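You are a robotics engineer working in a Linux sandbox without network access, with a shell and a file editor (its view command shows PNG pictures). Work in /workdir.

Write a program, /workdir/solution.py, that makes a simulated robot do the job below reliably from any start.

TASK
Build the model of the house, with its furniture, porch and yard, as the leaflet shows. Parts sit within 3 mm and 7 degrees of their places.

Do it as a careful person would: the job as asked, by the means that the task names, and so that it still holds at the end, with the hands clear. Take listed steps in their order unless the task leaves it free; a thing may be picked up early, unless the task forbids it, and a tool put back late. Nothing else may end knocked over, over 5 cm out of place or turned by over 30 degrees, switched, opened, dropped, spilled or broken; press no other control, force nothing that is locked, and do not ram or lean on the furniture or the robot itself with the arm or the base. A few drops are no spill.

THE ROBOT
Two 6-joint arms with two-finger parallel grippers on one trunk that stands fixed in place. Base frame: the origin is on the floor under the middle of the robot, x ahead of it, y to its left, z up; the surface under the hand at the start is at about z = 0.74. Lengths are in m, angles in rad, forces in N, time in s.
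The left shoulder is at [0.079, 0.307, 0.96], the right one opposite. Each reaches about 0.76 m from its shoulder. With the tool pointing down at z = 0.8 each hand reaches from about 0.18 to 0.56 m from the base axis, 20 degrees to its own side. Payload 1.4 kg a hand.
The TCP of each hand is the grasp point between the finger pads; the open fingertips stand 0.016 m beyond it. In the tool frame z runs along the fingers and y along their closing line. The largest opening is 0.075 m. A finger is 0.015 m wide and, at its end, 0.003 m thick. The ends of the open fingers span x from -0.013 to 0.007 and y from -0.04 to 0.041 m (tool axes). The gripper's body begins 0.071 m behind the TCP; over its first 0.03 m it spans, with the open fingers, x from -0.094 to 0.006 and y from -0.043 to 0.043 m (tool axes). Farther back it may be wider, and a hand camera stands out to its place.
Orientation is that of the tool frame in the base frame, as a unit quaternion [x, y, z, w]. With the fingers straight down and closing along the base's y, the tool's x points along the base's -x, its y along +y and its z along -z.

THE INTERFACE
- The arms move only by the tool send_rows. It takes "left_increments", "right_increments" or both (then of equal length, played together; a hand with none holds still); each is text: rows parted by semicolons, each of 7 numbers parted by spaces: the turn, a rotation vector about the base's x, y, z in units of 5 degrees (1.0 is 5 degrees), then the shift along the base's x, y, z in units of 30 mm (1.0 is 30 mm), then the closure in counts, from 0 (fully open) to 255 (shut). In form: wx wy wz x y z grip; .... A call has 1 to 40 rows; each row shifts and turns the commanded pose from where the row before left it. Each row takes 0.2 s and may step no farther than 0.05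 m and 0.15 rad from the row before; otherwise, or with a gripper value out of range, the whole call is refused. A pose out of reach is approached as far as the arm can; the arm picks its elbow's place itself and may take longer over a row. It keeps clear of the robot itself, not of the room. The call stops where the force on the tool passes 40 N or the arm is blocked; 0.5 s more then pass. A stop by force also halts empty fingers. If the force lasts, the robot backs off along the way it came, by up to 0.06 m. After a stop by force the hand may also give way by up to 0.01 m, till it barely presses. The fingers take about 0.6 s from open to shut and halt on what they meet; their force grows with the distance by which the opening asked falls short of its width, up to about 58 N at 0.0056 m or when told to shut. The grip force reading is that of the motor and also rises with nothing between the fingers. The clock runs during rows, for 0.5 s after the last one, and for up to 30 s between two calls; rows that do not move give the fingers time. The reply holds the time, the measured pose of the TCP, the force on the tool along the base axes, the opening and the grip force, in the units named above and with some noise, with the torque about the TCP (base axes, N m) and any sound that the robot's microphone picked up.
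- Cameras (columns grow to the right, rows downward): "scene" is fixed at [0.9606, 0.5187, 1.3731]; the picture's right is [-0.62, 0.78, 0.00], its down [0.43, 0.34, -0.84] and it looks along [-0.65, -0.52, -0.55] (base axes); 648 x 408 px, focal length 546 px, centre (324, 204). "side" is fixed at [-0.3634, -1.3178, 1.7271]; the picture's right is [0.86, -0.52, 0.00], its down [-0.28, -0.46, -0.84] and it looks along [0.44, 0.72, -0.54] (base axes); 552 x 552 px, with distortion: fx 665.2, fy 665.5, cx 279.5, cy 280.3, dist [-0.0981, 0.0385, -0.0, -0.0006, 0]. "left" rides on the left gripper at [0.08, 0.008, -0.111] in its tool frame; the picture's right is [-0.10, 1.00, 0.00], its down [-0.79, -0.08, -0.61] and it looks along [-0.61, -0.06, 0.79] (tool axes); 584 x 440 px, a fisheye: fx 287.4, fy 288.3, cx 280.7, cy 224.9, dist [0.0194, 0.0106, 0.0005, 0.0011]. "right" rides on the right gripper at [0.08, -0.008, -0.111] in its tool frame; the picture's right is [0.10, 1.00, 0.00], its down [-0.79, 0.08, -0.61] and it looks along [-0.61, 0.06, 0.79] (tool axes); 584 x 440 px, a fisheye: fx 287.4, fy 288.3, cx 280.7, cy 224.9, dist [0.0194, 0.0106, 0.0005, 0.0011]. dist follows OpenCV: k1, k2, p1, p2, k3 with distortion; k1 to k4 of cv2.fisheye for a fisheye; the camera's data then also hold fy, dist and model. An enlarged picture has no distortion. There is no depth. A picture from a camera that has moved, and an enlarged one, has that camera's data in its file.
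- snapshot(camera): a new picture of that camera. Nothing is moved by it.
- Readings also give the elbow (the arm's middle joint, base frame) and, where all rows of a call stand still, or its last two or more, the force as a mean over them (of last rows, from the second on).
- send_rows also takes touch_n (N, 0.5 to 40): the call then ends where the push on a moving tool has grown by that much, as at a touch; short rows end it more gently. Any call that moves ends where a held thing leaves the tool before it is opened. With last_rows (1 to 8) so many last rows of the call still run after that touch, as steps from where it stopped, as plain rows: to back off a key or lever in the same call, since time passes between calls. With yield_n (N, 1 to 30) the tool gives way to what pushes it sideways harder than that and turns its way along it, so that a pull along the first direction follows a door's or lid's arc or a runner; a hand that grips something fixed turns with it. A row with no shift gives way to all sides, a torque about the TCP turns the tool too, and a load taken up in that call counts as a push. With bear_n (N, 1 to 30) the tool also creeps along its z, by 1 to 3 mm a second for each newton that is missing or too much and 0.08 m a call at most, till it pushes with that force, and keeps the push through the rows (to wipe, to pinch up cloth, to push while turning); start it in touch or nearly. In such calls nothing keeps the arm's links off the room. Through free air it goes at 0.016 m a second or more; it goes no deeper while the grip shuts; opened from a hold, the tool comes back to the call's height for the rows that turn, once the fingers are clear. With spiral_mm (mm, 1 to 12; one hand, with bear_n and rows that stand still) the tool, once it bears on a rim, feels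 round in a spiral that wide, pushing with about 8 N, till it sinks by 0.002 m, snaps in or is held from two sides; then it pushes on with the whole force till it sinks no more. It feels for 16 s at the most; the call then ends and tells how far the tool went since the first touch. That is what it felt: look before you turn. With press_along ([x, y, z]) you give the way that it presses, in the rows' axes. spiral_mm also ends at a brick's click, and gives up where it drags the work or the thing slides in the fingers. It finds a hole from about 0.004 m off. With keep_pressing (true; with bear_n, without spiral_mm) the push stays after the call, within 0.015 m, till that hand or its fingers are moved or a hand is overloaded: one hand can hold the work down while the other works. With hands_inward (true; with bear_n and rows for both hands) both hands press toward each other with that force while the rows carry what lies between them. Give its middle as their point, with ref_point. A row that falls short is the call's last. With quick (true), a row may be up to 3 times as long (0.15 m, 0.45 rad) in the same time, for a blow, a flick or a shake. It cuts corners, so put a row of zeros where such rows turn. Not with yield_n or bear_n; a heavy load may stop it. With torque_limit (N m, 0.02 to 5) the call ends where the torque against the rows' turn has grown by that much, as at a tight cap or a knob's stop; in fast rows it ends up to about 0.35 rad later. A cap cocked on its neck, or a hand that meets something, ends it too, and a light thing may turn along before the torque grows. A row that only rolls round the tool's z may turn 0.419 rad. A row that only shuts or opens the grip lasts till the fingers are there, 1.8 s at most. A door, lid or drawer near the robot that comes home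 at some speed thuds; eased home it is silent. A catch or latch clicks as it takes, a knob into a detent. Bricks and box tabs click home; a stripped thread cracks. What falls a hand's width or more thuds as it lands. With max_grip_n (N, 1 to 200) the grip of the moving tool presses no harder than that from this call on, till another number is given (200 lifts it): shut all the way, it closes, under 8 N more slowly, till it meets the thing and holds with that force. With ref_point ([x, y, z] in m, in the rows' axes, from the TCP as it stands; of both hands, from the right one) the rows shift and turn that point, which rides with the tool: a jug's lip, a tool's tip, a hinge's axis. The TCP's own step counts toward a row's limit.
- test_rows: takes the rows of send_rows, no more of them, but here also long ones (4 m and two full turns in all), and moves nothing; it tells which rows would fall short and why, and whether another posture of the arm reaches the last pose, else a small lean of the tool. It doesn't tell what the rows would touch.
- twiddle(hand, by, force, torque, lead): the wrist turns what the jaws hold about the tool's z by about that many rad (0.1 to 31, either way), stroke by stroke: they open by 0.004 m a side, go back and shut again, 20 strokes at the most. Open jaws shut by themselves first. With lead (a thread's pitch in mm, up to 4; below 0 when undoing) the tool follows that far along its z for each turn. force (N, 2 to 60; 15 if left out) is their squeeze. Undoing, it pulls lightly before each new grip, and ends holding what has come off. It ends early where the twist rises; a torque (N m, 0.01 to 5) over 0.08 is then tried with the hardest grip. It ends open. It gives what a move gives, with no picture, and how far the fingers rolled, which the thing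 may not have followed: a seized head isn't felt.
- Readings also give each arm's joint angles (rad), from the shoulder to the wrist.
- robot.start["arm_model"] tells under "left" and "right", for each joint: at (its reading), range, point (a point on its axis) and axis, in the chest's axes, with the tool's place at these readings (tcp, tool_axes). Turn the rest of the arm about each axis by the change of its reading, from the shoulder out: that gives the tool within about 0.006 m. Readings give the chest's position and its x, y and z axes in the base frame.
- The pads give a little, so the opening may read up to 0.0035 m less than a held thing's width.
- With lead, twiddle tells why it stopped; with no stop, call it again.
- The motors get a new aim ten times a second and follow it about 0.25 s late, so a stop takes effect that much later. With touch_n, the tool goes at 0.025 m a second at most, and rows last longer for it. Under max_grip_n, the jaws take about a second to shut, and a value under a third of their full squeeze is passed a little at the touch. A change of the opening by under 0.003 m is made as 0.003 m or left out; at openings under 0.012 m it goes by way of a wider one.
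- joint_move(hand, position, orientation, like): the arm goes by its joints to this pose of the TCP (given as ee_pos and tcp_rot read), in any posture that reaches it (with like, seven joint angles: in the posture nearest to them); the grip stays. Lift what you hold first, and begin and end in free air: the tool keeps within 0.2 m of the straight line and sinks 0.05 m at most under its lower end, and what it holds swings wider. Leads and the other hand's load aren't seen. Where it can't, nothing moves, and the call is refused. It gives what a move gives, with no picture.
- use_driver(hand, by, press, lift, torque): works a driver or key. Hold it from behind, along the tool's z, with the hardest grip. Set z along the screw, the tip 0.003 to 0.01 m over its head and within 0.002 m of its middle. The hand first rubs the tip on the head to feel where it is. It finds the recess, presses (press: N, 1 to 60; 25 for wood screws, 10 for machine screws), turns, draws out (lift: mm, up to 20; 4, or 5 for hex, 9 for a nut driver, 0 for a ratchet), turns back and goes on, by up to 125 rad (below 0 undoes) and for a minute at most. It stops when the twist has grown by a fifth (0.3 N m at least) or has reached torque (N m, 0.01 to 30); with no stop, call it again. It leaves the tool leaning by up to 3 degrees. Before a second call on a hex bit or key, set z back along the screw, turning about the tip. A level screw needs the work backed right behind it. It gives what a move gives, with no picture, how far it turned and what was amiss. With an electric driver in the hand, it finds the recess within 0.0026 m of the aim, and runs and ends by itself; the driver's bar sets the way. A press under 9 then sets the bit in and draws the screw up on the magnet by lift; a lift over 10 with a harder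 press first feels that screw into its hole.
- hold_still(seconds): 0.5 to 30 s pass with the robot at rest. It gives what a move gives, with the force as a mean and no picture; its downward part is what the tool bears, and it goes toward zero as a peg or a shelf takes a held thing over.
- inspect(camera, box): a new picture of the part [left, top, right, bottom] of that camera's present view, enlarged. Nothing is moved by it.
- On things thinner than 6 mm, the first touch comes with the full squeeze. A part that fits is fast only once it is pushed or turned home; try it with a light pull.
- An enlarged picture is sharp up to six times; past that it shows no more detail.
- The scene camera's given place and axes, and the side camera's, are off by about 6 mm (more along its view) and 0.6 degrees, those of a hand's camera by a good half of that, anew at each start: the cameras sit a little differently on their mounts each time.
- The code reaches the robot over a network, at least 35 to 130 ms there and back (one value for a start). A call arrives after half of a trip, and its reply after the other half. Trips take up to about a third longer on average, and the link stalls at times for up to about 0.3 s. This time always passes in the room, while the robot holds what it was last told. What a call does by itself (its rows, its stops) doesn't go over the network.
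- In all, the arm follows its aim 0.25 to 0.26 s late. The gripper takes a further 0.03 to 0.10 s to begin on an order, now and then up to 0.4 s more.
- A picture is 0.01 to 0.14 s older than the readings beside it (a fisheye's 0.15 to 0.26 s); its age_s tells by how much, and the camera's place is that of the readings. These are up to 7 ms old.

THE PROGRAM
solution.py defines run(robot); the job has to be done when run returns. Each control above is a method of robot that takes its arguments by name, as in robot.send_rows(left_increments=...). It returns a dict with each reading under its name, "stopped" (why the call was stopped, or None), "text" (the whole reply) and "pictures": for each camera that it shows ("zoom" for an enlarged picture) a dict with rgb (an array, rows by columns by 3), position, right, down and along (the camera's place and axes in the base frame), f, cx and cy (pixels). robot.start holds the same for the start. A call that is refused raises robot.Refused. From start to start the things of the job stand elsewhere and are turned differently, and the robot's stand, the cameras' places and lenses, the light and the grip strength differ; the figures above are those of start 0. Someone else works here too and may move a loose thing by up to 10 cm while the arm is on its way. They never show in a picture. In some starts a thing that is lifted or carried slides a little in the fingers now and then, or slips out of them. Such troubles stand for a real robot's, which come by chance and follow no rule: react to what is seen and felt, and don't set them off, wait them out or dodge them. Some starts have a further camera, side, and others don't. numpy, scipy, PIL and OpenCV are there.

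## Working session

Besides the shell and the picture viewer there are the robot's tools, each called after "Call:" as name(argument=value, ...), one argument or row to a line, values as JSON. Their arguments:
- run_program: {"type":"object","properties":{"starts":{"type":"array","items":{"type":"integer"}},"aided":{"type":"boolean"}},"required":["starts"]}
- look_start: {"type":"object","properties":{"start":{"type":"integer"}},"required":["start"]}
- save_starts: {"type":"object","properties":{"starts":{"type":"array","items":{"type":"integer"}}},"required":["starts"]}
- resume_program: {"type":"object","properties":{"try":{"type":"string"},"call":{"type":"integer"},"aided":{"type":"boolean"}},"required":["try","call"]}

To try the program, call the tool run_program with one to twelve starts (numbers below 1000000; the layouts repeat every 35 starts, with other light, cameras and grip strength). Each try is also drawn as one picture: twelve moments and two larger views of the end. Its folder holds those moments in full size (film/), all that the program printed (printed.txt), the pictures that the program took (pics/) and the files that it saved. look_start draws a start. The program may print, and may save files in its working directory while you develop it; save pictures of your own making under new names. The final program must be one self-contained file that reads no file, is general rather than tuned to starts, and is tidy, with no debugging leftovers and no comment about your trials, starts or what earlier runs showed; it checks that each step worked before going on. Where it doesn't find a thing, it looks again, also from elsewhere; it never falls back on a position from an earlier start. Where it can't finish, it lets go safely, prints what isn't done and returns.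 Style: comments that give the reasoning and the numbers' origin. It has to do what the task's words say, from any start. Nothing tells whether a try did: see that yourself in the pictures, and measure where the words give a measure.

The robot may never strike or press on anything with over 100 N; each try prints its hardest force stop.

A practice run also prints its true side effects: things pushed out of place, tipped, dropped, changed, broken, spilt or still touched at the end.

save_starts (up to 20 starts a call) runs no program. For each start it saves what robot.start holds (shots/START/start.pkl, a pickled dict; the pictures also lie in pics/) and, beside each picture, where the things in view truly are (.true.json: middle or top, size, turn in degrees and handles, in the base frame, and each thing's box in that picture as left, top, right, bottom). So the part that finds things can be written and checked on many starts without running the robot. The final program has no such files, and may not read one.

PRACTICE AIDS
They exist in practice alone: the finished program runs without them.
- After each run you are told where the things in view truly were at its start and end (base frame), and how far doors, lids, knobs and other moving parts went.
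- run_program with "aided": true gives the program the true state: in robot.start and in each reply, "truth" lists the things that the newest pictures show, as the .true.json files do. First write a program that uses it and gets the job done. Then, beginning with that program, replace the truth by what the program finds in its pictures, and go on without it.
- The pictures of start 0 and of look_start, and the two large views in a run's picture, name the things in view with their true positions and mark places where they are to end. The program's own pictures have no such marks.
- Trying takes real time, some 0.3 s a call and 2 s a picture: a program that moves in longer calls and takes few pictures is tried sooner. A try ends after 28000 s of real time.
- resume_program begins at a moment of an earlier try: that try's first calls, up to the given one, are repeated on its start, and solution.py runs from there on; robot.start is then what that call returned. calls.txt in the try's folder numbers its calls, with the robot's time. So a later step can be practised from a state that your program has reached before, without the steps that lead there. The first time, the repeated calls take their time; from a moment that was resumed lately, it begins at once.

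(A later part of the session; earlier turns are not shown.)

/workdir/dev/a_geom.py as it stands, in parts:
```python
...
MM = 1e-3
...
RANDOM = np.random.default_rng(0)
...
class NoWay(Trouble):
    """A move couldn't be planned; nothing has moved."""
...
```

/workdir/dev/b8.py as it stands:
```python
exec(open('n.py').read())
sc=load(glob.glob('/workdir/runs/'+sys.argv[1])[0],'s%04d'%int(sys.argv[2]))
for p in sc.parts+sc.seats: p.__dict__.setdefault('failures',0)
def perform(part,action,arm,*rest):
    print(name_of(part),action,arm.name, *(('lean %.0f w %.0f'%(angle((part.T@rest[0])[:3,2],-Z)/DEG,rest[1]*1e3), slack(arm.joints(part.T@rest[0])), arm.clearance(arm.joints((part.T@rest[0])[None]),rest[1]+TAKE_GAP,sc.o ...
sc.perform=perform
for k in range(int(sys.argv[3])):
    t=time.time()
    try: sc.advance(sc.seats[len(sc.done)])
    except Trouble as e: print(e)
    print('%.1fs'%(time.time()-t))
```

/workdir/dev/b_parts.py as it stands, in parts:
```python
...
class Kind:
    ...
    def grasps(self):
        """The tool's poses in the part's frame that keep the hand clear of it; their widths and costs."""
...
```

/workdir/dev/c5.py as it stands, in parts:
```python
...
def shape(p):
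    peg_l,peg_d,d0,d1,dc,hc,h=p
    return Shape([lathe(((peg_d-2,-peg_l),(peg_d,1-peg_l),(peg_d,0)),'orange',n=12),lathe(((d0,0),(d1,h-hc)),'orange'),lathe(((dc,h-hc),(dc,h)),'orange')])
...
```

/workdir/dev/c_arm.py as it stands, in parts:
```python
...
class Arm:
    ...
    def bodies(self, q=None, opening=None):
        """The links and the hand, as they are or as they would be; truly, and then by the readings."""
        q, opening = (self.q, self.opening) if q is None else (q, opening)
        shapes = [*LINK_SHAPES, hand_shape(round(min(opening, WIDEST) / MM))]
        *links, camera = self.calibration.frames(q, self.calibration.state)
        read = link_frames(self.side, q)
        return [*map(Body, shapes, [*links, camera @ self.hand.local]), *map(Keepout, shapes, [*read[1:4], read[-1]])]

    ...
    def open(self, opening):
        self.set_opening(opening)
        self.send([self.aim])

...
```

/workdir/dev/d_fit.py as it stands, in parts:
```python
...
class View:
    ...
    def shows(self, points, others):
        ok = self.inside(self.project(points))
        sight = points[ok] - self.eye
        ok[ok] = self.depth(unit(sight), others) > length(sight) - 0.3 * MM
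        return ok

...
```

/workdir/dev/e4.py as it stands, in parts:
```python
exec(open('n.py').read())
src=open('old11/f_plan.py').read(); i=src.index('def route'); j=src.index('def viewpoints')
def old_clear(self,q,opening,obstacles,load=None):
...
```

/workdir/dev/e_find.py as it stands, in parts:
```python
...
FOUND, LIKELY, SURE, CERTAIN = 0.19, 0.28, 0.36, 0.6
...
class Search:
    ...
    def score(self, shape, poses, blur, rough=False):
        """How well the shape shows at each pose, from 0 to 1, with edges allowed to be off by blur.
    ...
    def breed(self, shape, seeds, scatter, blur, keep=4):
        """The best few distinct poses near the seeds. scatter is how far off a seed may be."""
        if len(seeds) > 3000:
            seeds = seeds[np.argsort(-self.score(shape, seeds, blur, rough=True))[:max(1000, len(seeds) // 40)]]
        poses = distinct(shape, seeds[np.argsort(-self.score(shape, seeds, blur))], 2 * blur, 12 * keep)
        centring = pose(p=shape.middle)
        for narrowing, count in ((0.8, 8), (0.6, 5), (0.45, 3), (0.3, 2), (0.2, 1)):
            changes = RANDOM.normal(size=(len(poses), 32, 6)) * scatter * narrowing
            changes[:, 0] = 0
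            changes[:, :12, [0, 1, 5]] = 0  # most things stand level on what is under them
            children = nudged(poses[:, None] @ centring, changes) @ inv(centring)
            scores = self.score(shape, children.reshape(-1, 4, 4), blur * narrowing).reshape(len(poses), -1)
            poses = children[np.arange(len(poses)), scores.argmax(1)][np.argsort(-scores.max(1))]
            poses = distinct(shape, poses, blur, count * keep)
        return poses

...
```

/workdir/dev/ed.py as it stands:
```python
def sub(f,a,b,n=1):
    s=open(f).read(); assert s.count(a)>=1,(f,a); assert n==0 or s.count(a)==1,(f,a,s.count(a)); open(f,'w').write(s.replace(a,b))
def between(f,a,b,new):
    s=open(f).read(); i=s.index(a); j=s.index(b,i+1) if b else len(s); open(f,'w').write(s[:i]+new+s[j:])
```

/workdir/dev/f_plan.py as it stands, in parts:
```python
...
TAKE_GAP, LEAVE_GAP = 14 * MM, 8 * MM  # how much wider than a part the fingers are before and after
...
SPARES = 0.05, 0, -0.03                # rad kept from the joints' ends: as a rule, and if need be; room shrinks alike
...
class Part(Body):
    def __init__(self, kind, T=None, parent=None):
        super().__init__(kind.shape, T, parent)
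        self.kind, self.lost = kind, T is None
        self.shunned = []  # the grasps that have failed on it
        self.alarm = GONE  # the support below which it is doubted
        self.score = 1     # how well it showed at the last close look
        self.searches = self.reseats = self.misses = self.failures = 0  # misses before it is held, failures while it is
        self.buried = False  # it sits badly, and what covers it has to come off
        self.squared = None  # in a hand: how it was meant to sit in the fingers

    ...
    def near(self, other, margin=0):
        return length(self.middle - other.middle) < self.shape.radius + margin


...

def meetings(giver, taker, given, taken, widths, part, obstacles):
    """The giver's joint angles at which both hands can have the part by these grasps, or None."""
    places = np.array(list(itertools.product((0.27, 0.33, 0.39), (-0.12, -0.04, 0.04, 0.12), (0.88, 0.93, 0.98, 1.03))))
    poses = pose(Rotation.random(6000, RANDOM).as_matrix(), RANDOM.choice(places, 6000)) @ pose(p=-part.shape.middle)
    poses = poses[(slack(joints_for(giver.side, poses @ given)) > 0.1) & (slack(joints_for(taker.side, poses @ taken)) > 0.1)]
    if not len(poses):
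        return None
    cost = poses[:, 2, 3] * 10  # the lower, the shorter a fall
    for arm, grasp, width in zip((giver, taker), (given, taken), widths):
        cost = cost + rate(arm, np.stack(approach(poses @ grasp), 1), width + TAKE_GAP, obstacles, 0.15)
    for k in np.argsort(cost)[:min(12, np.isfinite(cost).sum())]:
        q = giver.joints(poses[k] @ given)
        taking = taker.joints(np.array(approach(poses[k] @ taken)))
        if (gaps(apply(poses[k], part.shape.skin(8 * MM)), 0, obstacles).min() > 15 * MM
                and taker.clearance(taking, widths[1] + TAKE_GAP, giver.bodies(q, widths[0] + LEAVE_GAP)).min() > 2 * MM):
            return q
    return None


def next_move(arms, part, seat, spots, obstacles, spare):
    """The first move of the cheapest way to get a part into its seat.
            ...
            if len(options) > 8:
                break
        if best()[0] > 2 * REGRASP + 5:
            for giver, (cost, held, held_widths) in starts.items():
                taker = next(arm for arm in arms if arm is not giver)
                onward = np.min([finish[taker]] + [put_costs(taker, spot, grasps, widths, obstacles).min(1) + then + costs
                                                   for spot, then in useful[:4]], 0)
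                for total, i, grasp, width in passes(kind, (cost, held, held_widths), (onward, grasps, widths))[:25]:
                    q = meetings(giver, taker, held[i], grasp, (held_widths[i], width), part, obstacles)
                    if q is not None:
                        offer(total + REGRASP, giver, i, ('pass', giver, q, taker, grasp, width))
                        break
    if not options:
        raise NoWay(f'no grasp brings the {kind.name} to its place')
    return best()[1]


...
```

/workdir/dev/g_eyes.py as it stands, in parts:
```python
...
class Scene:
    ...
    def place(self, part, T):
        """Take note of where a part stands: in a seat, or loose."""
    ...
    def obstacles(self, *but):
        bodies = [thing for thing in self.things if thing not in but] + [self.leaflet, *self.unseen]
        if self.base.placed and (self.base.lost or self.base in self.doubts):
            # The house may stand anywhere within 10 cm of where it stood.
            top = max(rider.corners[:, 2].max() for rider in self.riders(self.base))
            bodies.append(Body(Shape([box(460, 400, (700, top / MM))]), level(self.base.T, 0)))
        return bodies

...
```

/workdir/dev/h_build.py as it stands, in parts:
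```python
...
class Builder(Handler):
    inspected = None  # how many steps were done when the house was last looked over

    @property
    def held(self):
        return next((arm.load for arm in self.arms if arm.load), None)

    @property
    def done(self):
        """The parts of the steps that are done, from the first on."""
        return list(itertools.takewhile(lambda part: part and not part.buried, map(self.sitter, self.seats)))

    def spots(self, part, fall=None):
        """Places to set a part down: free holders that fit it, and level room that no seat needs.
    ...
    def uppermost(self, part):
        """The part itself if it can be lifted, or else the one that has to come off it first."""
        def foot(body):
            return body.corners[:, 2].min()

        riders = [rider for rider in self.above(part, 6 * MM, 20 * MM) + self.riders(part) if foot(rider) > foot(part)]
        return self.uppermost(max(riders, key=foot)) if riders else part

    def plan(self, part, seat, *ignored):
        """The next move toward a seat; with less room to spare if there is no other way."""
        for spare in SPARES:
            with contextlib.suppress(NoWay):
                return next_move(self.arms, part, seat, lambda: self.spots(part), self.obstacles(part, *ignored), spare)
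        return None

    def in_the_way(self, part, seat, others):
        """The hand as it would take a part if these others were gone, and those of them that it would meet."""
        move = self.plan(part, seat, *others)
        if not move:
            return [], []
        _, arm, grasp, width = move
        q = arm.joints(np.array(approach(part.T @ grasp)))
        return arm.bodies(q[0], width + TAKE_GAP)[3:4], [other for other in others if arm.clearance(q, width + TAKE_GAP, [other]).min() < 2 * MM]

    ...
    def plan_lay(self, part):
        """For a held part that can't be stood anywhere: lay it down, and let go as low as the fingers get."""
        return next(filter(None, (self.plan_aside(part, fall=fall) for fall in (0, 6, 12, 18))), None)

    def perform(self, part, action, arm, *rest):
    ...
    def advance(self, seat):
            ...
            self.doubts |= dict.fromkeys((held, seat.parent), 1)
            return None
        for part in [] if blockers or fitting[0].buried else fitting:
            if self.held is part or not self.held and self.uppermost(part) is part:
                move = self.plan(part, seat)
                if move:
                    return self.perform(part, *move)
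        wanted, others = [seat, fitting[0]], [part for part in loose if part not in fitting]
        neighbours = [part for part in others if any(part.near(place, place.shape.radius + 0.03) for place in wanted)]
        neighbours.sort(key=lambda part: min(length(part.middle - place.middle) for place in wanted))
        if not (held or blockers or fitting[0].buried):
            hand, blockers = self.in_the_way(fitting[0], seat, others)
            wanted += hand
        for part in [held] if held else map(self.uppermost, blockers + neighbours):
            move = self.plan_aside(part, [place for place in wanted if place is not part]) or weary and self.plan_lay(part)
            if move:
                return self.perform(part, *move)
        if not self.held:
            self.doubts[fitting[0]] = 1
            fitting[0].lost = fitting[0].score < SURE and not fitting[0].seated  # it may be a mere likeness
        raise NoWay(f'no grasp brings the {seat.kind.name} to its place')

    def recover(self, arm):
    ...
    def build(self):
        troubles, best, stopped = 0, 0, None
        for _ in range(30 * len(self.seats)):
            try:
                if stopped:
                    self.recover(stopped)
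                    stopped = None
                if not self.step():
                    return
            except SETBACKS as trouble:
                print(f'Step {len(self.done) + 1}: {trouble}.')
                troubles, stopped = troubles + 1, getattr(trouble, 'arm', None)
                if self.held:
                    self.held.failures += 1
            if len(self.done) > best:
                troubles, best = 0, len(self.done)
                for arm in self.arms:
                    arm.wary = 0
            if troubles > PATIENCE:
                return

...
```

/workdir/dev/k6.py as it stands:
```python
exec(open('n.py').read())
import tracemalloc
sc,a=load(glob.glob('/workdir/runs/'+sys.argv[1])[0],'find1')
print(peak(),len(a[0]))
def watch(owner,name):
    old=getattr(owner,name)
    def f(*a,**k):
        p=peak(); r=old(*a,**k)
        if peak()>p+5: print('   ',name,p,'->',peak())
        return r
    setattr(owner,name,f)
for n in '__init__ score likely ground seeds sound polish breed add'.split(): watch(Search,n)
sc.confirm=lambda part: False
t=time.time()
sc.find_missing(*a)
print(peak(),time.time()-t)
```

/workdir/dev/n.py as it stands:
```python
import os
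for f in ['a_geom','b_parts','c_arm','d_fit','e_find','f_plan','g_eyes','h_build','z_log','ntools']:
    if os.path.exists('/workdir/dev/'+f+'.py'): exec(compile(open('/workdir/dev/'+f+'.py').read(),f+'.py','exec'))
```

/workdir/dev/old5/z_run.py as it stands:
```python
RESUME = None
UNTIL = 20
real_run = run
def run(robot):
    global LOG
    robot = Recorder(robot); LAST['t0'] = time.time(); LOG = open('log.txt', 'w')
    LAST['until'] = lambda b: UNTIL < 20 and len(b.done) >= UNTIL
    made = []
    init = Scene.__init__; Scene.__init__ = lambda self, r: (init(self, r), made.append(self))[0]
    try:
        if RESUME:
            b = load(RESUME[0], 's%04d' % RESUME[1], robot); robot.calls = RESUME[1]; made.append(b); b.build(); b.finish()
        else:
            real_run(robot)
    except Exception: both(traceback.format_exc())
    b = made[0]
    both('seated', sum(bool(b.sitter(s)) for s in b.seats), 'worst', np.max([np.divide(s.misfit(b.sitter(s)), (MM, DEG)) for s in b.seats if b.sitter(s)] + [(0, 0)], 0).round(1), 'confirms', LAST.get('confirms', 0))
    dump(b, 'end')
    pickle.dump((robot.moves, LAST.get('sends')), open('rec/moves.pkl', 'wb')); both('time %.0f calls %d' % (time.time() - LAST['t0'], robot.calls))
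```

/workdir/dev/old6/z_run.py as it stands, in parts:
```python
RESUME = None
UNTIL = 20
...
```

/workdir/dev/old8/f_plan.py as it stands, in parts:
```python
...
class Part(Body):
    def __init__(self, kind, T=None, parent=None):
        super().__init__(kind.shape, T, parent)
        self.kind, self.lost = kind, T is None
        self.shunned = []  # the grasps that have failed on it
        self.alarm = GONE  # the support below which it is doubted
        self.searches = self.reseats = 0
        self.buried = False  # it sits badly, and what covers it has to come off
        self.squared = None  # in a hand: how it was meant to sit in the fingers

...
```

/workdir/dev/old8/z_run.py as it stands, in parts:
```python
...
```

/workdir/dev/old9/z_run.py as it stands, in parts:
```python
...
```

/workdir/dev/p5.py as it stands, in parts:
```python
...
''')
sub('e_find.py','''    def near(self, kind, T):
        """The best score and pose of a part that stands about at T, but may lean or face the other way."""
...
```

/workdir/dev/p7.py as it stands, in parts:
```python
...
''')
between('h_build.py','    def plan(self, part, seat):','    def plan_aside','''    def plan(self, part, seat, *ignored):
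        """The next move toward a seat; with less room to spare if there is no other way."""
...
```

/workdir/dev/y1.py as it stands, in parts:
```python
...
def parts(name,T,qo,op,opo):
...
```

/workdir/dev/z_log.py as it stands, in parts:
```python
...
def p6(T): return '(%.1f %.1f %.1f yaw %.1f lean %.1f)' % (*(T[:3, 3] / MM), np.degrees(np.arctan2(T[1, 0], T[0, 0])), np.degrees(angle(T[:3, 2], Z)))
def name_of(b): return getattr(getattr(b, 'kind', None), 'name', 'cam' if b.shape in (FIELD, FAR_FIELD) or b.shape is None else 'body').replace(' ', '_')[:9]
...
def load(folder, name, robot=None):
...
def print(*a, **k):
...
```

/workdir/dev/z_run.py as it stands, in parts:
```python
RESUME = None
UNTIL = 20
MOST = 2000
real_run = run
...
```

```bash
cd /workdir/dev; cat > e.py <<'E'
from ed import *
sub('e_find.py',"""            seeds = seeds[np.argsort(-self.score(shape, seeds, blur, rough=True))[:max(1000, len(seeds) // 40)]]
""","""            lots = np.array_split(seeds, len(seeds) // 8000 + 1)  # to spare memory
            scores = np.concatenate([self.score(shape, lot, blur, rough=True) for lot in lots])
            seeds = seeds[np.argsort(-scores)[:max(1000, len(seeds) // 40)]]
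""")
sub('f_plan.py',"def meetings(giver, taker, given, taken, widths, part, obstacles):","def meetings(giver, taker, given, taken, widths, part, obstacles, spare):")
sub('f_plan.py',"Rotation.random(6000, RANDOM).as_matrix(), RANDOM.choice(places, 6000))","Rotation.random(20000, RANDOM).as_matrix(), RANDOM.choice(places, 20000))")
sub('f_plan.py',"[:min(12, np.isfinite(cost).sum())]:\n        q = giver","[:min(25, np.isfinite(cost).sum())]:\n        q = giver")
sub('f_plan.py',"giver.bodies(q, widths[0] + LEAVE_GAP)).min() > 2 * MM):","giver.bodies(q, widths[0] + LEAVE_GAP)).min() > 0.04 * spare):")
sub('f_plan.py',"(held_widths[i], width), part, obstacles)","(held_widths[i], width), part, obstacles, spare)")
sub('f_plan.py',"self.searches = self.reseats = self.misses = self.failures = 0  # misses before it is held, failures while it is\n",
 "self.searches = self.reseats = 0\n        self.stalls = self.misses = self.failures = 0  # the troubles in planning for it, in taking it and while it is held\n")
sub('h_build.py','''    def plan(self, part, seat, *ignored):
        """The next move toward a seat; with less room to spare if there is no other way."""
        for spare in SPARES:
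            with contextlib.suppress(NoWay):
                return next_move(self.arms, part, seat, lambda: self.spots(part), self.obstacles(part, *ignored), spare)
''','''    def plan(self, part, seat, ignored=(), fall=None):
        """The next move toward a seat; with less room to spare if there is no other way."""
        for spare in SPARES:
            with contextlib.suppress(NoWay):
                return next_move(self.arms, part, seat, lambda: self.spots(part, fall), self.obstacles(part, *ignored), spare)
''')
sub('h_build.py',"move = self.plan(part, seat, *others)","move = self.plan(part, seat, others)")
sub('h_build.py','''        """For a held part that can't be stood anywhere: lay it down, and let go as low as the fingers get."""''',
'''        """For a part that can't be stood anywhere: lay it down, and let go as low as the fingers get."""''')
sub('h_build.py','''        if not self.held:
            self.doubts[fitting[0]] = 1
            fitting[0].lost = fitting[0].score < SURE and not fitting[0].seated  # it may be a mere likeness
        raise NoWay(f'no grasp brings the {seat.kind.name} to its place')
''','''        return self.unstall(fitting[0], seat)

    def unstall(self, part, seat):
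        """No move is in sight. The part is looked at again; if that doesn't help, it is laid elsewhere, to offer other grasps."""
        part.stalls += 1
        if 2 < part.stalls < 12 and (self.held is part or not (self.held or part.buried) and self.uppermost(part) is part):
            move = self.plan(part, seat, fall=0) or self.plan_lay(part)
            if move:
                return self.perform(part, *move)
        if not self.held:
            self.doubts[part] = 1
            part.lost = part.score < SURE and not part.seated  # it may be a mere likeness
        raise NoWay(f'no grasp brings the {seat.kind.name} to its place')
''')
E
python3 e.py; sed -i "s/for p in sc.parts+sc.seats: p.__dict__.setdefault('failures',0)/for p in sc.parts+sc.seats: p.__dict__.setdefault('failures',0); p.__dict__.setdefault('stalls',0)/" b8.py; python3 b8.py 034_start159 124 6; timeout 500 python3 k6.py 034_start131 2>&1 | tail -3
```

```text
sofa take left lean 20 w 50 0.13069173717406923 [0.004]
8.0s
sofa take left lean 19 w 50 0.12255072066619399 [0.006]
7.6s
sofa take left lean 20 w 50 0.13069173717406923 [0.004]
7.3s
sofa take left lean 17 w 50 0.7051472122724782 [0.005]
7.5s
sofa take left lean 20 w 50 0.13069173717406923 [0.004]
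8.5s
sofa take left lean 15 w 50 0.1058369766366194 [0.005]
7.6s
  find porch roof 1 4500 0.32 (494.5 421.2 741.2 yaw 50.9 lean 1.5) 2.2s
 still missing porch_roo hunches
418 34.31392025947571
```

```bash
cd /workdir/dev; cat mk; sed -e 's/^UNTIL = 20/UNTIL = 2/' -e 's/^MOST = 2000/MOST = 500\nmeetings = lambda *a: None/' z_run.py > z_lay.py; ./mk z_lay.py; tail -22 ../solution.py | head -8; for d in ../runs/0[23]*_start*; do if grep -q "T[0-9]* . .* L\|TAKE" $d/log.txt 2>/dev/null; then n=$(awk '/ TAKE /{t++; if(last=="T")p++; last="T"} / PUT /{last="P"} END{print p+0}' $d/log.txt); [ $n -gt 0 ] && echo -n "$(basename $d):$n "; fi; done
```

```text
#!/bin/sh
cd /workdir/dev; cat a_geom.py b_parts.py c_arm.py d_fit.py e_find.py f_plan.py g_eyes.py $(ls h_build.py 2>/dev/null) z_log.py ${1:-z_run.py} > ../solution.py; python3 -m pyflakes ../solution.py 2>/dev/null; python3 -c "exec(compile(open('../solution.py').read(),'s','exec'),{'__name__':'sol'})"
    except ValueError: both('VALUEERROR', traceback.format_exc()[-600:]); raise
RESUME = None
UNTIL = 2
MOST = 500
meetings = lambda *a: None
real_run = run
def run(robot):
    global LOG
020_start0:1 023_start0:5 023_start9:1 024_start0:1 025_start19:4 025_start2:3 025_start20:3 025_start4:1 026_start10:2 026_start15:2 026_start28:1 026_start3:3 026_start35:2 026_start89:2 028_start59:1 028_start61:1 029_start124:2 029_start30:1 029_start72:1 032_start40:1 032_start50:2 032_start70:7 032_start71:12 033_start103:2 033_start81:1 033_start85:4 034_start120:1 034_start155:1 034_start18:1 
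```

Call:
run_program(
  starts=[159,124,89],
)

```text
start 159: the program ran to its end; ended at 1027 s after 301 calls; force stops 0; side effects: none; picture: runs/035_start159/film.png
truly, at the start (base frame, m): model lawn base middle [0.367, -0.028, 0.76], turned 175.0 degrees; brick doorway wall middle [0.245, 0.2, 0.788], turned -90.0 degrees; long brick wall middle [0.335, 0.2, 0.788], turned -90.0 degrees; short brick wall middle [0.44, 0.135, 0.788], turned 0.0 degrees; short brick wall middle [0.44, 0.225, 0.788], turned 0.0 degrees; long blue wall middle [0.2, 0.2, 0.788], turned -90.0 degrees; long blue wall middle [0.29, 0.2, 0.788], turned -90.0 degrees; short blue wall middle [0.44, 0.18, 0.788], turned 0.0 degrees; short blue wall middle [0.44, 0.27, 0.788], turned 0.0 degrees; tiny dining table middle [0.215, 0.335, 0.764], turned -90.0 degrees; tiny sofa middle [0.501, 0.434, 0.752], turned 173.0 degrees; tiny bed middle [0.409, 0.387, 0.764], turned -156.0 degrees; porch column middle [0.47, -0.44, 0.785], turned -90.0 degrees; porch column middle [0.26, -0.44, 0.785], turned -90.0 degrees; porch roof middle [0.488, 0.348, 0.761], turned -153.0 degrees; model tree middle [0.309, -0.408, 0.782], turned 80.0 degrees
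truly, at the end (base frame, m): model lawn base middle [0.367, -0.028, 0.76], turned 175.0 degrees; brick doorway wall middle [0.245, 0.2, 0.788], turned -90.0 degrees; long brick wall middle [0.335, 0.2, 0.788], turned -90.0 degrees; short brick wall middle [0.44, 0.135, 0.788], turned 0.0 degrees; short brick wall middle [0.44, 0.225, 0.788], turned 0.0 degrees; long blue wall middle [0.2, 0.2, 0.788], turned -90.0 degrees; long blue wall middle [0.29, 0.2, 0.788], turned -90.0 degrees; short blue wall middle [0.44, 0.18, 0.788], turned 0.0 degrees; short blue wall middle [0.44, 0.27, 0.788], turned 0.0 degrees; tiny dining table middle [0.333, -0.053, 0.778], turned 175.0 degrees; tiny sofa middle [0.392, -0.071, 0.778], turned 175.0 degrees; tiny bed middle [0.409, 0.387, 0.764], turned -156.0 degrees; porch column middle [0.47, -0.44, 0.785], turned -90.0 degrees; porch column middle [0.26, -0.44, 0.785], turned -90.0 degrees; porch roof middle [0.304, 0.307, 0.761], turned 172.0 degrees; model tree middle [0.309, -0.408, 0.782], turned 80.0 degrees
TROUBLE c114 step 1 the porch roof does not show in the left hand
TROUBLE c131 step 1 no grasp brings the sofa to its place
TROUBLE c138 step 1 no grasp brings the sofa to its place
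seated 2 worst [0.5 2.5] confirms 10
time 896 calls 301 mem 438

start 124: the program ran to its end; ended at 910 s after 284 calls; force stops 0; side effects: none; picture: runs/035_start124/film.png
truly, at the start (base frame, m): model lawn base middle [0.367, -0.028, 0.76], turned 175.0 degrees; brick doorway wall middle [0.245, 0.2, 0.788], turned -90.0 degrees; long brick wall middle [0.335, 0.2, 0.788], turned -90.0 degrees; short brick wall middle [0.44, 0.135, 0.788], turned 0.0 degrees; short brick wall middle [0.44, 0.225, 0.788], turned 0.0 degrees; long blue wall middle [0.2, 0.2, 0.788], turned -90.0 degrees; long blue wall middle [0.29, 0.2, 0.788], turned -90.0 degrees; short blue wall middle [0.44, 0.18, 0.788], turned 0.0 degrees; short blue wall middle [0.44, 0.27, 0.788], turned 0.0 degrees; tiny dining table middle [0.215, 0.335, 0.764], turned -90.0 degrees; tiny sofa middle [0.501, 0.434, 0.752], turned 173.0 degrees; tiny bed middle [0.409, 0.387, 0.764], turned -156.0 degrees; porch column middle [0.47, -0.44, 0.785], turned -90.0 degrees; porch column middle [0.26, -0.44, 0.785], turned -90.0 degrees; porch roof middle [0.488, 0.348, 0.761], turned -153.0 degrees; model tree middle [0.309, -0.408, 0.782], turned 80.0 degrees
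truly, at the end (base frame, m): model lawn base middle [0.367, -0.028, 0.76], turned 175.0 degrees; brick doorway wall middle [0.245, 0.2, 0.788], turned -90.0 degrees; long brick wall middle [0.335, 0.2, 0.788], turned -90.0 degrees; short brick wall middle [0.44, 0.135, 0.788], turned 0.0 degrees; short brick wall middle [0.44, 0.225, 0.788], turned 0.0 degrees; long blue wall middle [0.2, 0.2, 0.788], turned -90.0 degrees; long blue wall middle [0.29, 0.2, 0.788], turned -90.0 degrees; short blue wall middle [0.44, 0.18, 0.788], turned 0.0 degrees; short blue wall middle [0.44, 0.27, 0.788], turned 0.0 degrees; tiny dining table middle [0.333, -0.053, 0.778], turned 175.0 degrees; tiny sofa middle [0.391, -0.07, 0.778], turned 175.0 degrees; tiny bed middle [0.408, 0.388, 0.764], turned -154.0 degrees; porch column middle [0.47, -0.44, 0.785], turned -90.0 degrees; porch column middle [0.26, -0.44, 0.785], turned -90.0 degrees; porch roof middle [0.307, 0.336, 0.761], turned 135.0 degrees; model tree middle [0.309, -0.408, 0.782], turned 80.0 degrees
TROUBLE c120 step 1 no grasp brings the sofa to its place
TROUBLE c127 step 1 no grasp brings the sofa to its place
seated 2 worst [0.8 0.9] confirms 10
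time 757 calls 284 mem 440

start 89: the program ran to its end; ended at 1295 s after 506 calls; force stops 0; side effects: none; picture: runs/035_start89/film.png
truly, at the start (base frame, m): model lawn base middle [0.367, -0.028, 0.76], turned 175.0 degrees; brick doorway wall middle [0.245, 0.2, 0.788], turned -90.0 degrees; long brick wall middle [0.335, 0.2, 0.788], turned -90.0 degrees; short brick wall middle [0.44, 0.135, 0.788], turned 0.0 degrees; short brick wall middle [0.44, 0.225, 0.788], turned 0.0 degrees; long blue wall middle [0.2, 0.2, 0.788], turned -90.0 degrees; long blue wall middle [0.29, 0.2, 0.788], turned -90.0 degrees; short blue wall middle [0.44, 0.18, 0.788], turned 0.0 degrees; short blue wall middle [0.44, 0.27, 0.788], turned 0.0 degrees; tiny dining table middle [0.215, 0.335, 0.764], turned -90.0 degrees; tiny sofa middle [0.501, 0.434, 0.752], turned 173.0 degrees; tiny bed middle [0.409, 0.387, 0.764], turned -156.0 degrees; porch column middle [0.47, -0.44, 0.785], turned -90.0 degrees; porch column middle [0.26, -0.44, 0.785], turned -90.0 degrees; porch roof middle [0.488, 0.348, 0.761], turned -153.0 degrees; model tree middle [0.309, -0.408, 0.782], turned 80.0 degrees
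truly, at the end (base frame, m): model lawn base middle [0.367, -0.028, 0.76], turned 175.0 degrees; brick doorway wall middle [0.245, 0.2, 0.788], turned -90.0 degrees; long brick wall middle [0.335, 0.2, 0.788], turned -90.0 degrees; short brick wall middle [0.44, 0.135, 0.788], turned 0.0 degrees; short brick wall middle [0.44, 0.225, 0.788], turned 0.0 degrees; long blue wall middle [0.2, 0.2, 0.788], turned -90.0 degrees; long blue wall middle [0.29, 0.2, 0.788], turned -90.0 degrees; short blue wall middle [0.44, 0.18, 0.788], turned 0.0 degrees; short blue wall middle [0.44, 0.27, 0.788], turned 0.0 degrees; tiny dining table middle [0.296, 0.048, 0.786], turned -94.0 degrees; tiny sofa middle [0.392, -0.071, 0.778], turned 175.0 degrees; tiny bed middle [0.284, 0.349, 0.764], turned -90.0 degrees; porch column middle [0.47, -0.44, 0.785], turned -90.0 degrees; porch column middle [0.26, -0.44, 0.785], turned -90.0 degrees; porch roof middle [0.174, -0.044, 0.761], turned 92.0 degrees; model tree middle [0.309, -0.408, 0.782], turned 80.0 degrees
TROUBLE c120 step 1 no grasp brings the sofa to its place
TROUBLE c126 step 1 no grasp brings the sofa to its place
TROUBLE c179 step 1 the sofa needs another grasp
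seated 1 worst [0.6 3.3] confirms 9
time 1197 calls 506 mem 438
```

```bash
cd /workdir/dev; for s in 159 124 89; do echo == $s; ./pl 035_start$s | uniq | sed -n '5,60p' | cut -c1-150; done
```

```text
== 159
  confirm porch_roo 0.72 [-1.9 0.3 -0.8 0.7 -1.1 0 ] there
  confirm tree 0.59 [0.1 -1.3 -22.7 1 -0.3 0.2] there
  confirm bed 0.59 [-1 0.7 -0.2 0.3 -0.5 -0.2] there
T97 l porch_roo L16 shut 57.4 34.2 [0.1 -0.3 0 1.3 0.4 1.3]
P106 l porch_roo SPOT L16 [0 0 0.1 -1.9 0.5 28.2]
  ! c114 step 1 the porch roof does not show in the left hand
P114 l porch_roo SPOT L16 m 1.2 0.5 [0.4 -0.2 0.1 -1.2 2.2 32.5] [-0.1 0.2 0.1 -0.6 -0.9 4 ] [0.3 0.2 0.2 -0.8 -0.9 -0.1]
  ! c131 step 1 no grasp brings the sofa to its place
  confirm sofa 0.56 [0.6 -0.2 0.5 -0.3 0 0.7] there
  ! c138 step 1 no grasp brings the sofa to its place
  confirm sofa 0.55 [1.7 0 -0.4 -0.4 0.3 -0.3] there
T142 l sofa L30 shut 49.6 34.6 [0 0 0.1 0.5 0.3 0.3]
P150 l sofa SPOT L30 m 2.8 0.3 [1.5 -0.3 -0.2 -2.5 18.9 -2.2] [0.2 -0.1 0.3 -1.5 2.3 7.5] [0 0 0.3 -1.5 2.3 0 ]
  confirm sofa 0.66 [0.3 -1 1.4 -4.9 -2.8 -2.7] there
T172 l sofa L5 shut 49.4 32.8 [-0.3 -0.2 0 1 -2 -0.1]
P183 l sofa SPOT L6 m 1.3 1.7 [1.4 -0.1 0.3 -0.5 16.4 -0.9] [0.1 -0.1 -0.3 -0.8 5.5 -0.5] [1.7 0 0.2 -0.5 0.1 1.2]
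T197 r sofa L12 shut 49.4 33.4 [0.3 -0.2 0.1 1.5 1.9 0 ]
P206 r sofa SPOT L15 m 1.9 1.8 [-1.2 -0.5 0.3 0.6 18.7 9.1] [0.3 0 0.5 -0.1 4.5 2.5] [1.8 0.1 -0.2 1.7 -0.1 -0.9]
T220 r sofa L37 shut 49.4 33.4 [0.1 0.1 0 -1.2 -0.2 -1.1]
P227 r sofa L30 m 0.5 2.5 [0 -0.1 -0.3 0 0.8 9.7] [4.5 0.2 0.5 0.1 2.5 0.4] [2.5 -0.1 -0.2 0.1 0.7 -0.3]
T250 l table L10 shut 25.1 32.3 [0 -0.1 -0.2 -0.7 0 -0.9]
P258 l table SPOT L10 m 1.0 1.0 [2.2 -0.4 -0.1 1.6 0 28.9] [0.1 0.7 0.1 -0.7 -0.9 4 ] [0 -0.3 -1 0 1 0.2]
T273 l table L0 shut 25.1 33.1 [-0.1 -0.1 0 -0.1 0.2 -2.5]
P280 l table L0 m 0.4 0.9 [0.2 0.2 0.2 0.7 0.5 12.2] [0.3 0.2 -0.2 0.4 0.4 1.4] [0.4 -0.8 -0.1 0.1 0.2 -0.4]
== 124
  confirm tree 0.64 [0.5 -0.3 -10.4 2 0.8 -1.6] there
  confirm table 0.62 [0.2 -1.7 -1.1 0.7 0.2 -0.2] there
  confirm bed 0.56 [-0.2 -0.8 -0.1 0.8 0.1 -0.5] there
T96 l porch_roo L21 shut 57.3 33.1 [0 0.4 -0.2 -1.6 -0.2 -0.2]
P105 l porch_roo SPOT L21 m 0.3 0.4 [0.8 -0.5 -0.3 -3.2 6 27.4] [0.1 0.3 -0.1 -0.8 0.2 4.8] [0 -0.2 -0.4 0.2 -0.2 -0.1]
  ! c120 step 1 no grasp brings the sofa to its place
  confirm sofa 0.50 [-1.5 1.6 0.1 -0.3 -1.2 1.4] there
  ! c127 step 1 no grasp brings the sofa to its place
  confirm sofa 0.60 [0.1 -0.5 -0.1 0.3 0.5 -0.6] there
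T131 l sofa L1 shut 49.6 34.0 [-0.2 -0.1 -0.3 0.5 -0.4 1.4]
P141 l sofa SPOT L0 m 6.0 0.3 [0.1 -0.5 -0.2 -0.1 15.3 0 ] [0 0.2 0 -0.2 4.7 -0.3] [-0.1 0 0.3 0.9 -5.9 -0.9]
  confirm sofa 0.55 [1 0.3 -0.1 0.2 0 0.7] there
T162 l sofa L39 shut 49.6 33.9 [-0.3 -0.2 0.1 0.4 -1 0 ]
P170 l sofa SPOT L50 m 3.8 1.3 [-1.3 0.1 -0.1 0.8 0.8 11.9] [1.9 0.1 -0.1 -0.8 0.7 4.1] [1.1 0.7 0.2 1.2 -3.4 0.4]
T187 r sofa L9 shut 49.6 34.5 [0.1 -0.3 -0.2 1.4 0.1 0.1]
P195 r sofa L10 m 0.8 0.9 [-4.5 -0.2 -0.4 0 1.1 10.4] [1.5 0.2 -0.2 0.2 -0.5 2.9] [0.9 0 0 0.2 0.5 -0.7]
T226 l table L10 shut 25.2 30.9 [0.1 0 0 -0.1 0.1 -0.3]
P234 l table SPOT L10 m 0.4 0.6 [-2.3 0.4 -0.3 -0.5 -0.7 23.9] [0.1 0.2 0.1 -0.8 -0.1 4.7] [0 0.6 0 -0.1 -0.3 0.1]
T251 l table L1 shut 25.2 32.7 [-0.1 0.3 0.1 -0.5 -0.5 -1 ]
P261 l table L1 m 0.3 0.5 [0.2 0 0 0.6 0.7 11.2] [-0.2 -0.2 0.1 0.3 -0.2 0.9] [0.1 -0.4 -0.2 0 0.1 -0.3]
== 89
  confirm tree 0.48 [-0.3 0.2 33.2 0 -0.7 0.5] there
  confirm bed 0.62 [-0.7 0.8 -0.2 0.6 -0.7 -0.3] there
  confirm sofa 0.58 [-105.6 9.3 0.9 -0.2 -9.5 9.5] there
T98 l porch_roo L11 shut 57.3 33.2 [0 0 0.1 0.5 0 -1 ]
P104 l porch_roo SPOT L11 m 0.6 0.7 [0 0 0.3 0.3 0.5 29.7] [-0.7 -0.1 -0.1 0.1 -0.3 6.1] [-0.7 -0.2 0.1 -0.2 -0.7 0 ]
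  ! c120 step 1 no grasp brings the sofa to its place
  confirm sofa 0.66 [3 -0.9 0.5 0 0.2 -0.2] there
  ! c126 step 1 no grasp brings the sofa to its place
  confirm sofa 0.64 [-1 0.7 -0.2 0 0.3 0 ] there
T130 l sofa L1 shut 49.6 34.0 [0 0.2 -0.1 -0.9 -0.7 -0.9]
P139 l sofa SPOT L25 m 0.8 0.4 [0 -0.5 -0.4 0.4 18.8 8.4] [-0.2 0 -0.1 -0.9 3.3 2.6] [-0.1 0.1 -0.3 -0.8 -0.1 0.2]
T154 l bed L1 shut 27.0 32.6 [0 -0.3 0.1 0.5 0 -0.6]
P161 l bed SPOT L0 m 2.3 0.6 [-0.8 -0.9 -1.1 -0.4 0.3 24.3] [0.1 0.3 0.7 0.1 -1.2 2.7] [-0.6 0.1 -0.2 -0.5 -2.2 0.8]
T176 l sofa L9
  ! c179 step 1 the sofa needs another grasp
T179 l long_bric L0 shut 5.3 34.2 [0.1 -0.1 0.2 0.2 0.5 -0.7]
P189 l long_bric SPOT L0 m 0.5 0.3 [0.4 0 -0.2 0.6 1.2 11 ] [0 -0.1 -0.1 0.4 0.6 1 ] [-0.3 0 -0.1 0.4 0 0.3]
T210 l long_bric L0 shut 5.3 34.7 [0.1 -0.1 0 0.7 0.2 -0.1]
P216 l long_bric SPOT L0 m 0.4 0.2 [0 0.1 0.5 1 0.2 12.3] [0.1 0.1 -0.1 -0.8 0.5 2.9] [-0.1 0 0.1 -0.3 0.1 0.2]
T237 l long_bric L0 shut 5.3 33.1 [0 0.2 0 0 0 -1.8]
P243 l long_bric SPOT L0 m 0.9 0.3 [-0.1 0.2 -0.1 0.2 0.1 11.2] [0.2 -0.1 0 0.8 0.4 2 ] [-0.3 0 0 0.8 0 0.3]
T262 l long_bric L0 shut 5.3 34.1 [0.1 -0.1 -0.3 -0.6 -0.3 -0.9]
P268 l long_bric SPOT L0 m 0.4 0.3 [0 0 0.1 0.8 1.4 9.7] [0.3 -0.2 -0.2 -0.5 0.1 1.4] [-0.2 -0.1 -0.2 0 0 0.4]
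T289 l long_bric L0 shut 5.3 34.6 [0 -0.1 0.1 0.2 -0.1 -0.1]
P296 l long_bric SPOT L0 m 0.4 0.1 [-0.1 0.1 0 -0.2 0 10.5] [0.1 0 0.1 0.2 0.4 2.6] [-0.1 0 0 0.2 0 0.3]
T315 l long_bric L0 shut 5.3 33.6 [-0.1 0 -0.1 0.4 -0.1 -0.2]
P320 l long_bric SPOT L0 m 0.7 0.4 [0.1 0.4 0.2 0.2 0.7 11.1] [0.1 -0.1 -0.3 -0.4 0.2 2.6] [-0.3 0 -0.2 -0.4 -0.6 0.3]
T340 l long_bric L0 shut 5.3 34.6 [-0.1 -0.1 0 0.4 -0.2 -0.4]
P345 l long_bric SPOT L0 m 0.8 0.3 [0.2 -0.1 -0.1 0.8 1 11 ] [0.1 -0.1 0.2 0.4 -0.3 3.6] [-0.3 0 -0.1 0.6 -0.7 0.3]
T365 l long_bric L0 shut 5.3 33.2 [-0.2 0 0.1 0.2 -0.3 -0.2]
P370 l long_bric SPOT L0 m 0.3 0.4 [0.4 0.1 0 0.9 1.4 11 ] [-0.2 0 0.5 -0.3 0.4 2.7] [-0.1 0 -0.4 0.1 -0.2 0.3]
T390 l long_bric L0 shut 5.3 33.7 [0.1 0.2 -0.1 -0.9 0.6 -2.5]
P396 l long_bric SPOT L0 m 0.7 0.3 [0 0 -0.1 -0.1 -0.7 10.4] [0.2 0 -0.2 -0.4 -0.2 2.3] [-0.3 -0.1 0.1 -0.1 -0.7 0.4]
T417 l sofa L7 shut 49.6 33.6 [-0.1 0 0.1 0.1 0.5 0.1]
P427 l sofa SPOT L5 m 1.0 1.3 [-3.6 0.1 0.2 -0.7 16.1 6.4] [0.7 -0.3 0.2 -0.4 2.8 2.5] [0.6 0.4 -1 0.7 0.6 -0.5]
T444 r sofa L36 shut 49.6 34.7 [0.1 0.2 -0.1 -0.1 0.7 0.2]
P452 r sofa L30 m 0.6 3.3 [0.1 -0.5 -0.1 0.2 1.1 10.1] [3.3 0.4 0 0.4 1.9 0.2] [3.3 -0.3 0.2 0 0.9 -0.2]
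T480 l table L10 shut 25.1 32.6 [0 0.3 0.1 -0.9 -0.1 -0.5]
P488 l table SPOT L10 m 2.0 0.5 [0 -0.1 0.1 1.4 3.1 32 ] [0.1 -0.5 0 -0.4 0.3 3.9] [0.2 -0.2 -0.4 -1.1 1.7 0.4]
```

```bash
cd /workdir/dev; cat > e.py <<'E'
from ed import *
sub('h_build.py','''    inspected = None  # how many steps were done when the house was last looked over
''','''    inspected = None  # how many steps were done when the house was last looked over
    cleared = ()      # the parts set aside for the present step, so that none is moved round and round
''')
sub('h_build.py','''        neighbours = [part for part in others if any(part.near(place, place.shape.radius + 0.03) for place in wanted)]
''','''        neighbours = [part for part in others if part not in self.cleared and any(part.near(place, place.shape.radius + 0.03) for place in wanted)]
''')
sub('h_build.py','''self.in_the_way(fitting[0], seat, others)''','''self.in_the_way(fitting[0], seat, [part for part in others if self.cleared.count(part) < 3])''')
sub('h_build.py','''or weary and self.plan_lay(part)
            if move:
                return self.perform(part, *move)
''','''or weary and self.plan_lay(part)
            if move:
                self.perform(part, *move)
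                self.cleared += () if self.held else (part,)
                return None
''')
sub('h_build.py','''                troubles, best = 0, len(self.done)
''','''                troubles, best, self.cleared = 0, len(self.done), ()
''')
E
python3 e.py; cat > k7.py <<'E'
exec(open('n.py').read())
meetings=lambda *a: None
sc=load(glob.glob('/workdir/runs/'+sys.argv[1])[0],'s%04d'%int(sys.argv[2]))
seat=sc.seats[len(sc.done)]
part=[p for p in sc.parts if p.kind is seat.kind][0]
print(p6(part.T))
others=[p for p in sc.parts[1:] if p is not part]
print([name_of(p) for p in sc.in_the_way(part,seat,others)[1]])
E
ls ../runs/035_start89/rec | grep '^s02' | tr '\n' ' '; python3 k7.py 035_start89 237; grep -A6 "TAKE c176" ../runs/035_start89/log.txt | cut -c1-200
```

```text
s0210.pkl s0216.pkl s0237.pkl s0243.pkl s0262.pkl s0268.pkl s0289.pkl s0296.pkl (365.4 317.2 759.8 yaw 93.5 lean 67.4)
['short_blu']
 TAKE c176 left sofa (365.8 317.2 759.6 yaw 93.3 lean 65.2) width 49.6 lean 9 [ 0.  7. 14.]
   travel left 2 5.6s [ 0.  -0.3  0.   0.6  0.9  1.3]
  m52 c179 p[69] ok 0.4s sofa 0.72/123 | cam[ 0.  -0.2  0.1  0.2  0.1 -0.4] sofa[-0.3  2.2  0.1 -0.3  0.   0.2]
TROUBLE c179 step 1 the sofa needs another grasp
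Step 1: the sofa needs another grasp.
STEP c179 t595 mem 438
 TAKE c179 left long_bric (322.5 188.4 761.0 yaw 90.0 lean 0.1) width 6.0 lean 0 [ 0.  0. 46.]
```

```bash
cd /workdir/dev; cat > mkfinal <<'E'
#!/bin/sh
cd /workdir/dev; cat a_geom.py b_parts.py c_arm.py d_fit.py e_find.py f_plan.py g_eyes.py h_build.py > ../solution.py; python3 -c "exec(compile(open('../solution.py').read(),'s','exec'),{'__name__':'sol'})"
E
chmod +x mkfinal; ./mkfinal; cat > unused.py <<'E'
import ast,re,collections,builtins
s=open('../solution.py').read(); t=ast.parse(s)
loads=collections.Counter(); defs=[]
for n in ast.walk(t):
    if isinstance(n,ast.Name):
        if isinstance(n.ctx,ast.Load): loads[n.id]+=1
        else: defs.append((n.id,n.lineno))
    elif isinstance(n,ast.Attribute):
        if isinstance(n.ctx,ast.Load): loads[n.attr]+=1
        else: defs.append((n.attr,n.lineno))
    elif isinstance(n,(ast.FunctionDef,ast.ClassDef)): defs.append((n.name,n.lineno))
    elif isinstance(n,(ast.Import,ast.ImportFrom)): defs+=[((a.asname or a.name),n.lineno) for a in n.names]
    elif isinstance(n,ast.arg): defs.append((n.arg,n.lineno))
print('unused',sorted({d for d in defs if not loads[d[0]] and not d[0].startswith('_')}))
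names={d[0] for d in defs}|set(dir(builtins))
print('undefined',{n.id for n in ast.walk(t) if isinstance(n,ast.Name) and n.id not in names})
for f in ast.walk(t):
    if isinstance(f,ast.FunctionDef):
        L={n.id for n in ast.walk(f) if isinstance(n,ast.Name) and isinstance(n.ctx,ast.Load)}
        S={n.id for n in ast.walk(f) if isinstance(n,ast.Name) and not isinstance(n.ctx,ast.Load)}|{a.arg for a in f.args.args}
        u=[x for x in S-L if x not in('_','self')]
        if u: print(f.name,u)
print(len(s.split('\n')),max(map(len,s.split('\n'))))
for i,l in enumerate(s.split('\n')):
    if re.search(r'\b(start \d|trial|earlier run|debug|TODO|print\(|open\(|pickle)',l): print(i+1,l[:160])
E
python3 unused.py; head -60 ../solution.py; sed -n 300,420p c_arm.py
```

```text
unused [('run', 2626)]
undefined {'refusal', 'trouble'}
2641 149
873     def open(self, opening):
1969                 arm.open(opening)
2213         arm.open(self.roomiest(arm, [arm.hand.T], arm.opening + MM + LEAVE_GAP * np.array([3, 2, 1.5, 1]), obstacles))
2244             arm.open(max(width + TAKE_GAP, arm.opening + LEAVE_GAP))
2596                 print(f'Step {len(self.done) + 1}: {trouble}.')
2632             print(f'Looking round: {trouble}.')
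2640     print('Not in place: ' + ', '.join(undone) + '.' if undone else 'The house is built.')
import contextlib
import functools
import itertools

import cv2
import numpy as np
from scipy.optimize import linear_sum_assignment
from scipy.sparse.csgraph import dijkstra
from scipy.spatial import ConvexHull
from scipy.spatial.transform import Rotation

MM = 1e-3
DEG = np.pi / 180
X, Y, Z = np.eye(3)
RANDOM = np.random.default_rng(0)


class Trouble(Exception):
    """A step didn't work out; the builder takes stock and tries again."""


class NoWay(Trouble):
    """A move couldn't be planned; nothing has moved."""


class Stopped(Trouble):
    """An arm didn't get to the end of its move."""

    def __init__(self, arm, reason):
        super().__init__(f'the {arm.name} arm stopped: {reason}')
        self.arm = arm


# ----------------------------------------------------------------------------------------------
# Poses are 4 x 4 matrices, or stacks of them. A change of pose is six numbers: a turn, a shift.
# ----------------------------------------------------------------------------------------------

def turn(vector):
    vector = np.array(vector, float)
    if vector.ndim == 1:
        return cv2.Rodrigues(vector)[0]
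    return Rotation.from_rotvec(vector.reshape(-1, 3)).as_matrix().reshape(*vector.shape, 3)


def about(axis, radians):
    """The rotation about x, y or z (0, 1, 2)."""
    i, j = (axis + 1) % 3, (axis + 2) % 3
    R = np.zeros(np.shape(radians) + (3, 3))
    R[..., axis, axis] = 1
    R[..., i, i] = R[..., j, j] = np.cos(radians)
    R[..., j, i] = np.sin(radians)
    R[..., i, j] = -R[..., j, i]
    return R


def pose(R=np.eye(3), p=(0, 0, 0)):
    T = np.zeros(np.broadcast_shapes(np.shape(R)[:-2], np.shape(p)[:-1]) + (4, 4))
    T[..., :3, :3], T[..., :3, 3], T[..., 3, 3] = R, p, 1
    return T

                self.other.take_reading(reply)
                reason = reply['stopped'] or 'out of reach' in reply['text'] and 'a pose was out of reach'
                self.wary = min(self.wary + 6 * MM * ('would meet' in reply['text']), 18 * MM)
            except self.robot.Refused as refusal:
                reason = refusal
            if reason or self.load and self.opening < self.EMPTY:
                # After a stop, or a row that fell short, the command is back where the arm is.
                self.aim, self.trend = self.q, np.zeros(6)
                raise Stopped(self, reason or 'its fingers are empty')

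    def follow(self, path, speed=0.04, lag=None):
        """Go along a line of joint readings, at speed metres a row, setting off and arriving gently.

        The command leads by the present lag, or by the one given, and by friction's share. That
        flips where a joint turns back by more than the 2 mrad that it scatters anyway.
        """
        steps = np.diff([self.q, *path], axis=0)
        headings = list(itertools.accumulate(steps / 1e-3, lambda heading, step: np.clip(heading + step, -1, 1), initial=self.trend))
        path = np.vstack([self.aim, path + (self.lag if lag is None else lag) + self.DEAD_BAND * headings[1:]])
        legs = np.diff(path, axis=0)
        # A row may turn the tool by 0.15 rad at most. Very short rows get lost, so a short move is one row.
        rows = np.r_[0, np.cumsum(np.maximum(np.abs(legs) @ LEVERS / speed, np.abs(legs).sum(1) / 0.14) + 1e-9)]
        count = int(np.ceil(rows[-1])) + 2 * (rows[-1] > 1)
        pace = np.minimum(1, np.minimum(np.arange(1, count + 1), np.arange(count, 0, -1)) / 2)
        marks = np.cumsum(pace) / pace.sum() * rows[-1]
        self.send(np.array([np.interp(marks, rows, column) for column in path.T]).T)

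    def glide(self, goal, share=1.0, lag=None):
        """Take the tool to goal, or this share of the way, in a straight line. Says whether it went freely."""
        start = self.hand.T
        self.follow(self.joints(nudged(start, np.linspace(0, share, 9)[1:, None] * difference(goal, start))), 0.016, lag)
        # Move after move against something would build up a hard push, so the command is taken back.
        pressing = self.miss(self.tool(self.q + self.lag - self.free_lag)) > self.STRAIN
        if pressing:
            self.follow([self.q], 0.016, self.free_lag)
        return not pressing

    def miss(self, goal):
        """How far the fingertips and the load are from where goal has them. Height counts for less."""
        points = np.vstack([Z * Kind.PINCH, *([apply(self.load.local, self.load.shape.corners)] if self.load else [])])
        return length((apply(self.hand.T, points) - apply(goal, points)) * (1, 1, 0.6)).max()

    def settle(self, goal, tolerance, tries=4):
        """Each move ends up to some millimetres off, by friction; make up for that by the readings."""
        for _ in range(tries):
            if self.miss(goal) < tolerance or not self.glide(goal, 0.75):
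                break

    def set_opening(self, opening):
        """Takes effect with the next move."""
        self.grip = int(round(255 * (1 - min(opening, WIDEST) / WIDEST)))

    def open(self, opening):
        self.set_opening(opening)
        self.send([self.aim])

    def shut(self, force):
        self.grip = 255
        self.send([self.aim], rest=3, max_grip_n=force)
```

```bash
cd /workdir/dev; python3 - <<'E'
s=open('a_geom.py').read()
if not s.startswith('"""'):
    open('a_geom.py','w').write('''"""Builds the model house as its leaflet shows.

The arms' readings are off by millimetres and degrees, and the holes leave about 1 mm. So models of
the parts are fitted to the edges in the pictures; that tells where the parts are and, from the lawn
base, where each hand truly is. A part is carried over its seat, measured against it by the hands'
cameras, and threaded in. Every move is chosen afresh from what was last seen, so a part that was
moved, has slipped or sits badly is found again and put right.
"""
'''+s)
import glob,re,collections
c=collections.defaultdict(list)
for d in glob.glob('../runs/0*_start*'):
    r,n=map(int,re.findall(r'\d+',d))
    if 28<=r<=34: c[n%35].append(r)
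print({k:sorted(c[k]) for k in range(35)})
E
./mk
```

```text
{0: [32, 33], 1: [32, 33], 2: [29], 3: [32], 4: [32, 34], 5: [32], 6: [32], 7: [32], 8: [29], 9: [33], 10: [29], 11: [33, 34, 34], 12: [33], 13: [33], 14: [28, 33], 15: [32, 33, 34, 34, 34], 16: [28, 33], 17: [28, 34], 18: [28, 34], 19: [29, 34], 20: [29], 21: [28, 34], 22: [28], 23: [32], 24: [28], 25: [28], 26: [28, 34], 27: [28], 28: [32], 29: [29], 30: [29], 31: [29], 32: [29], 33: [33, 34], 34: [29, 30, 31]}
```

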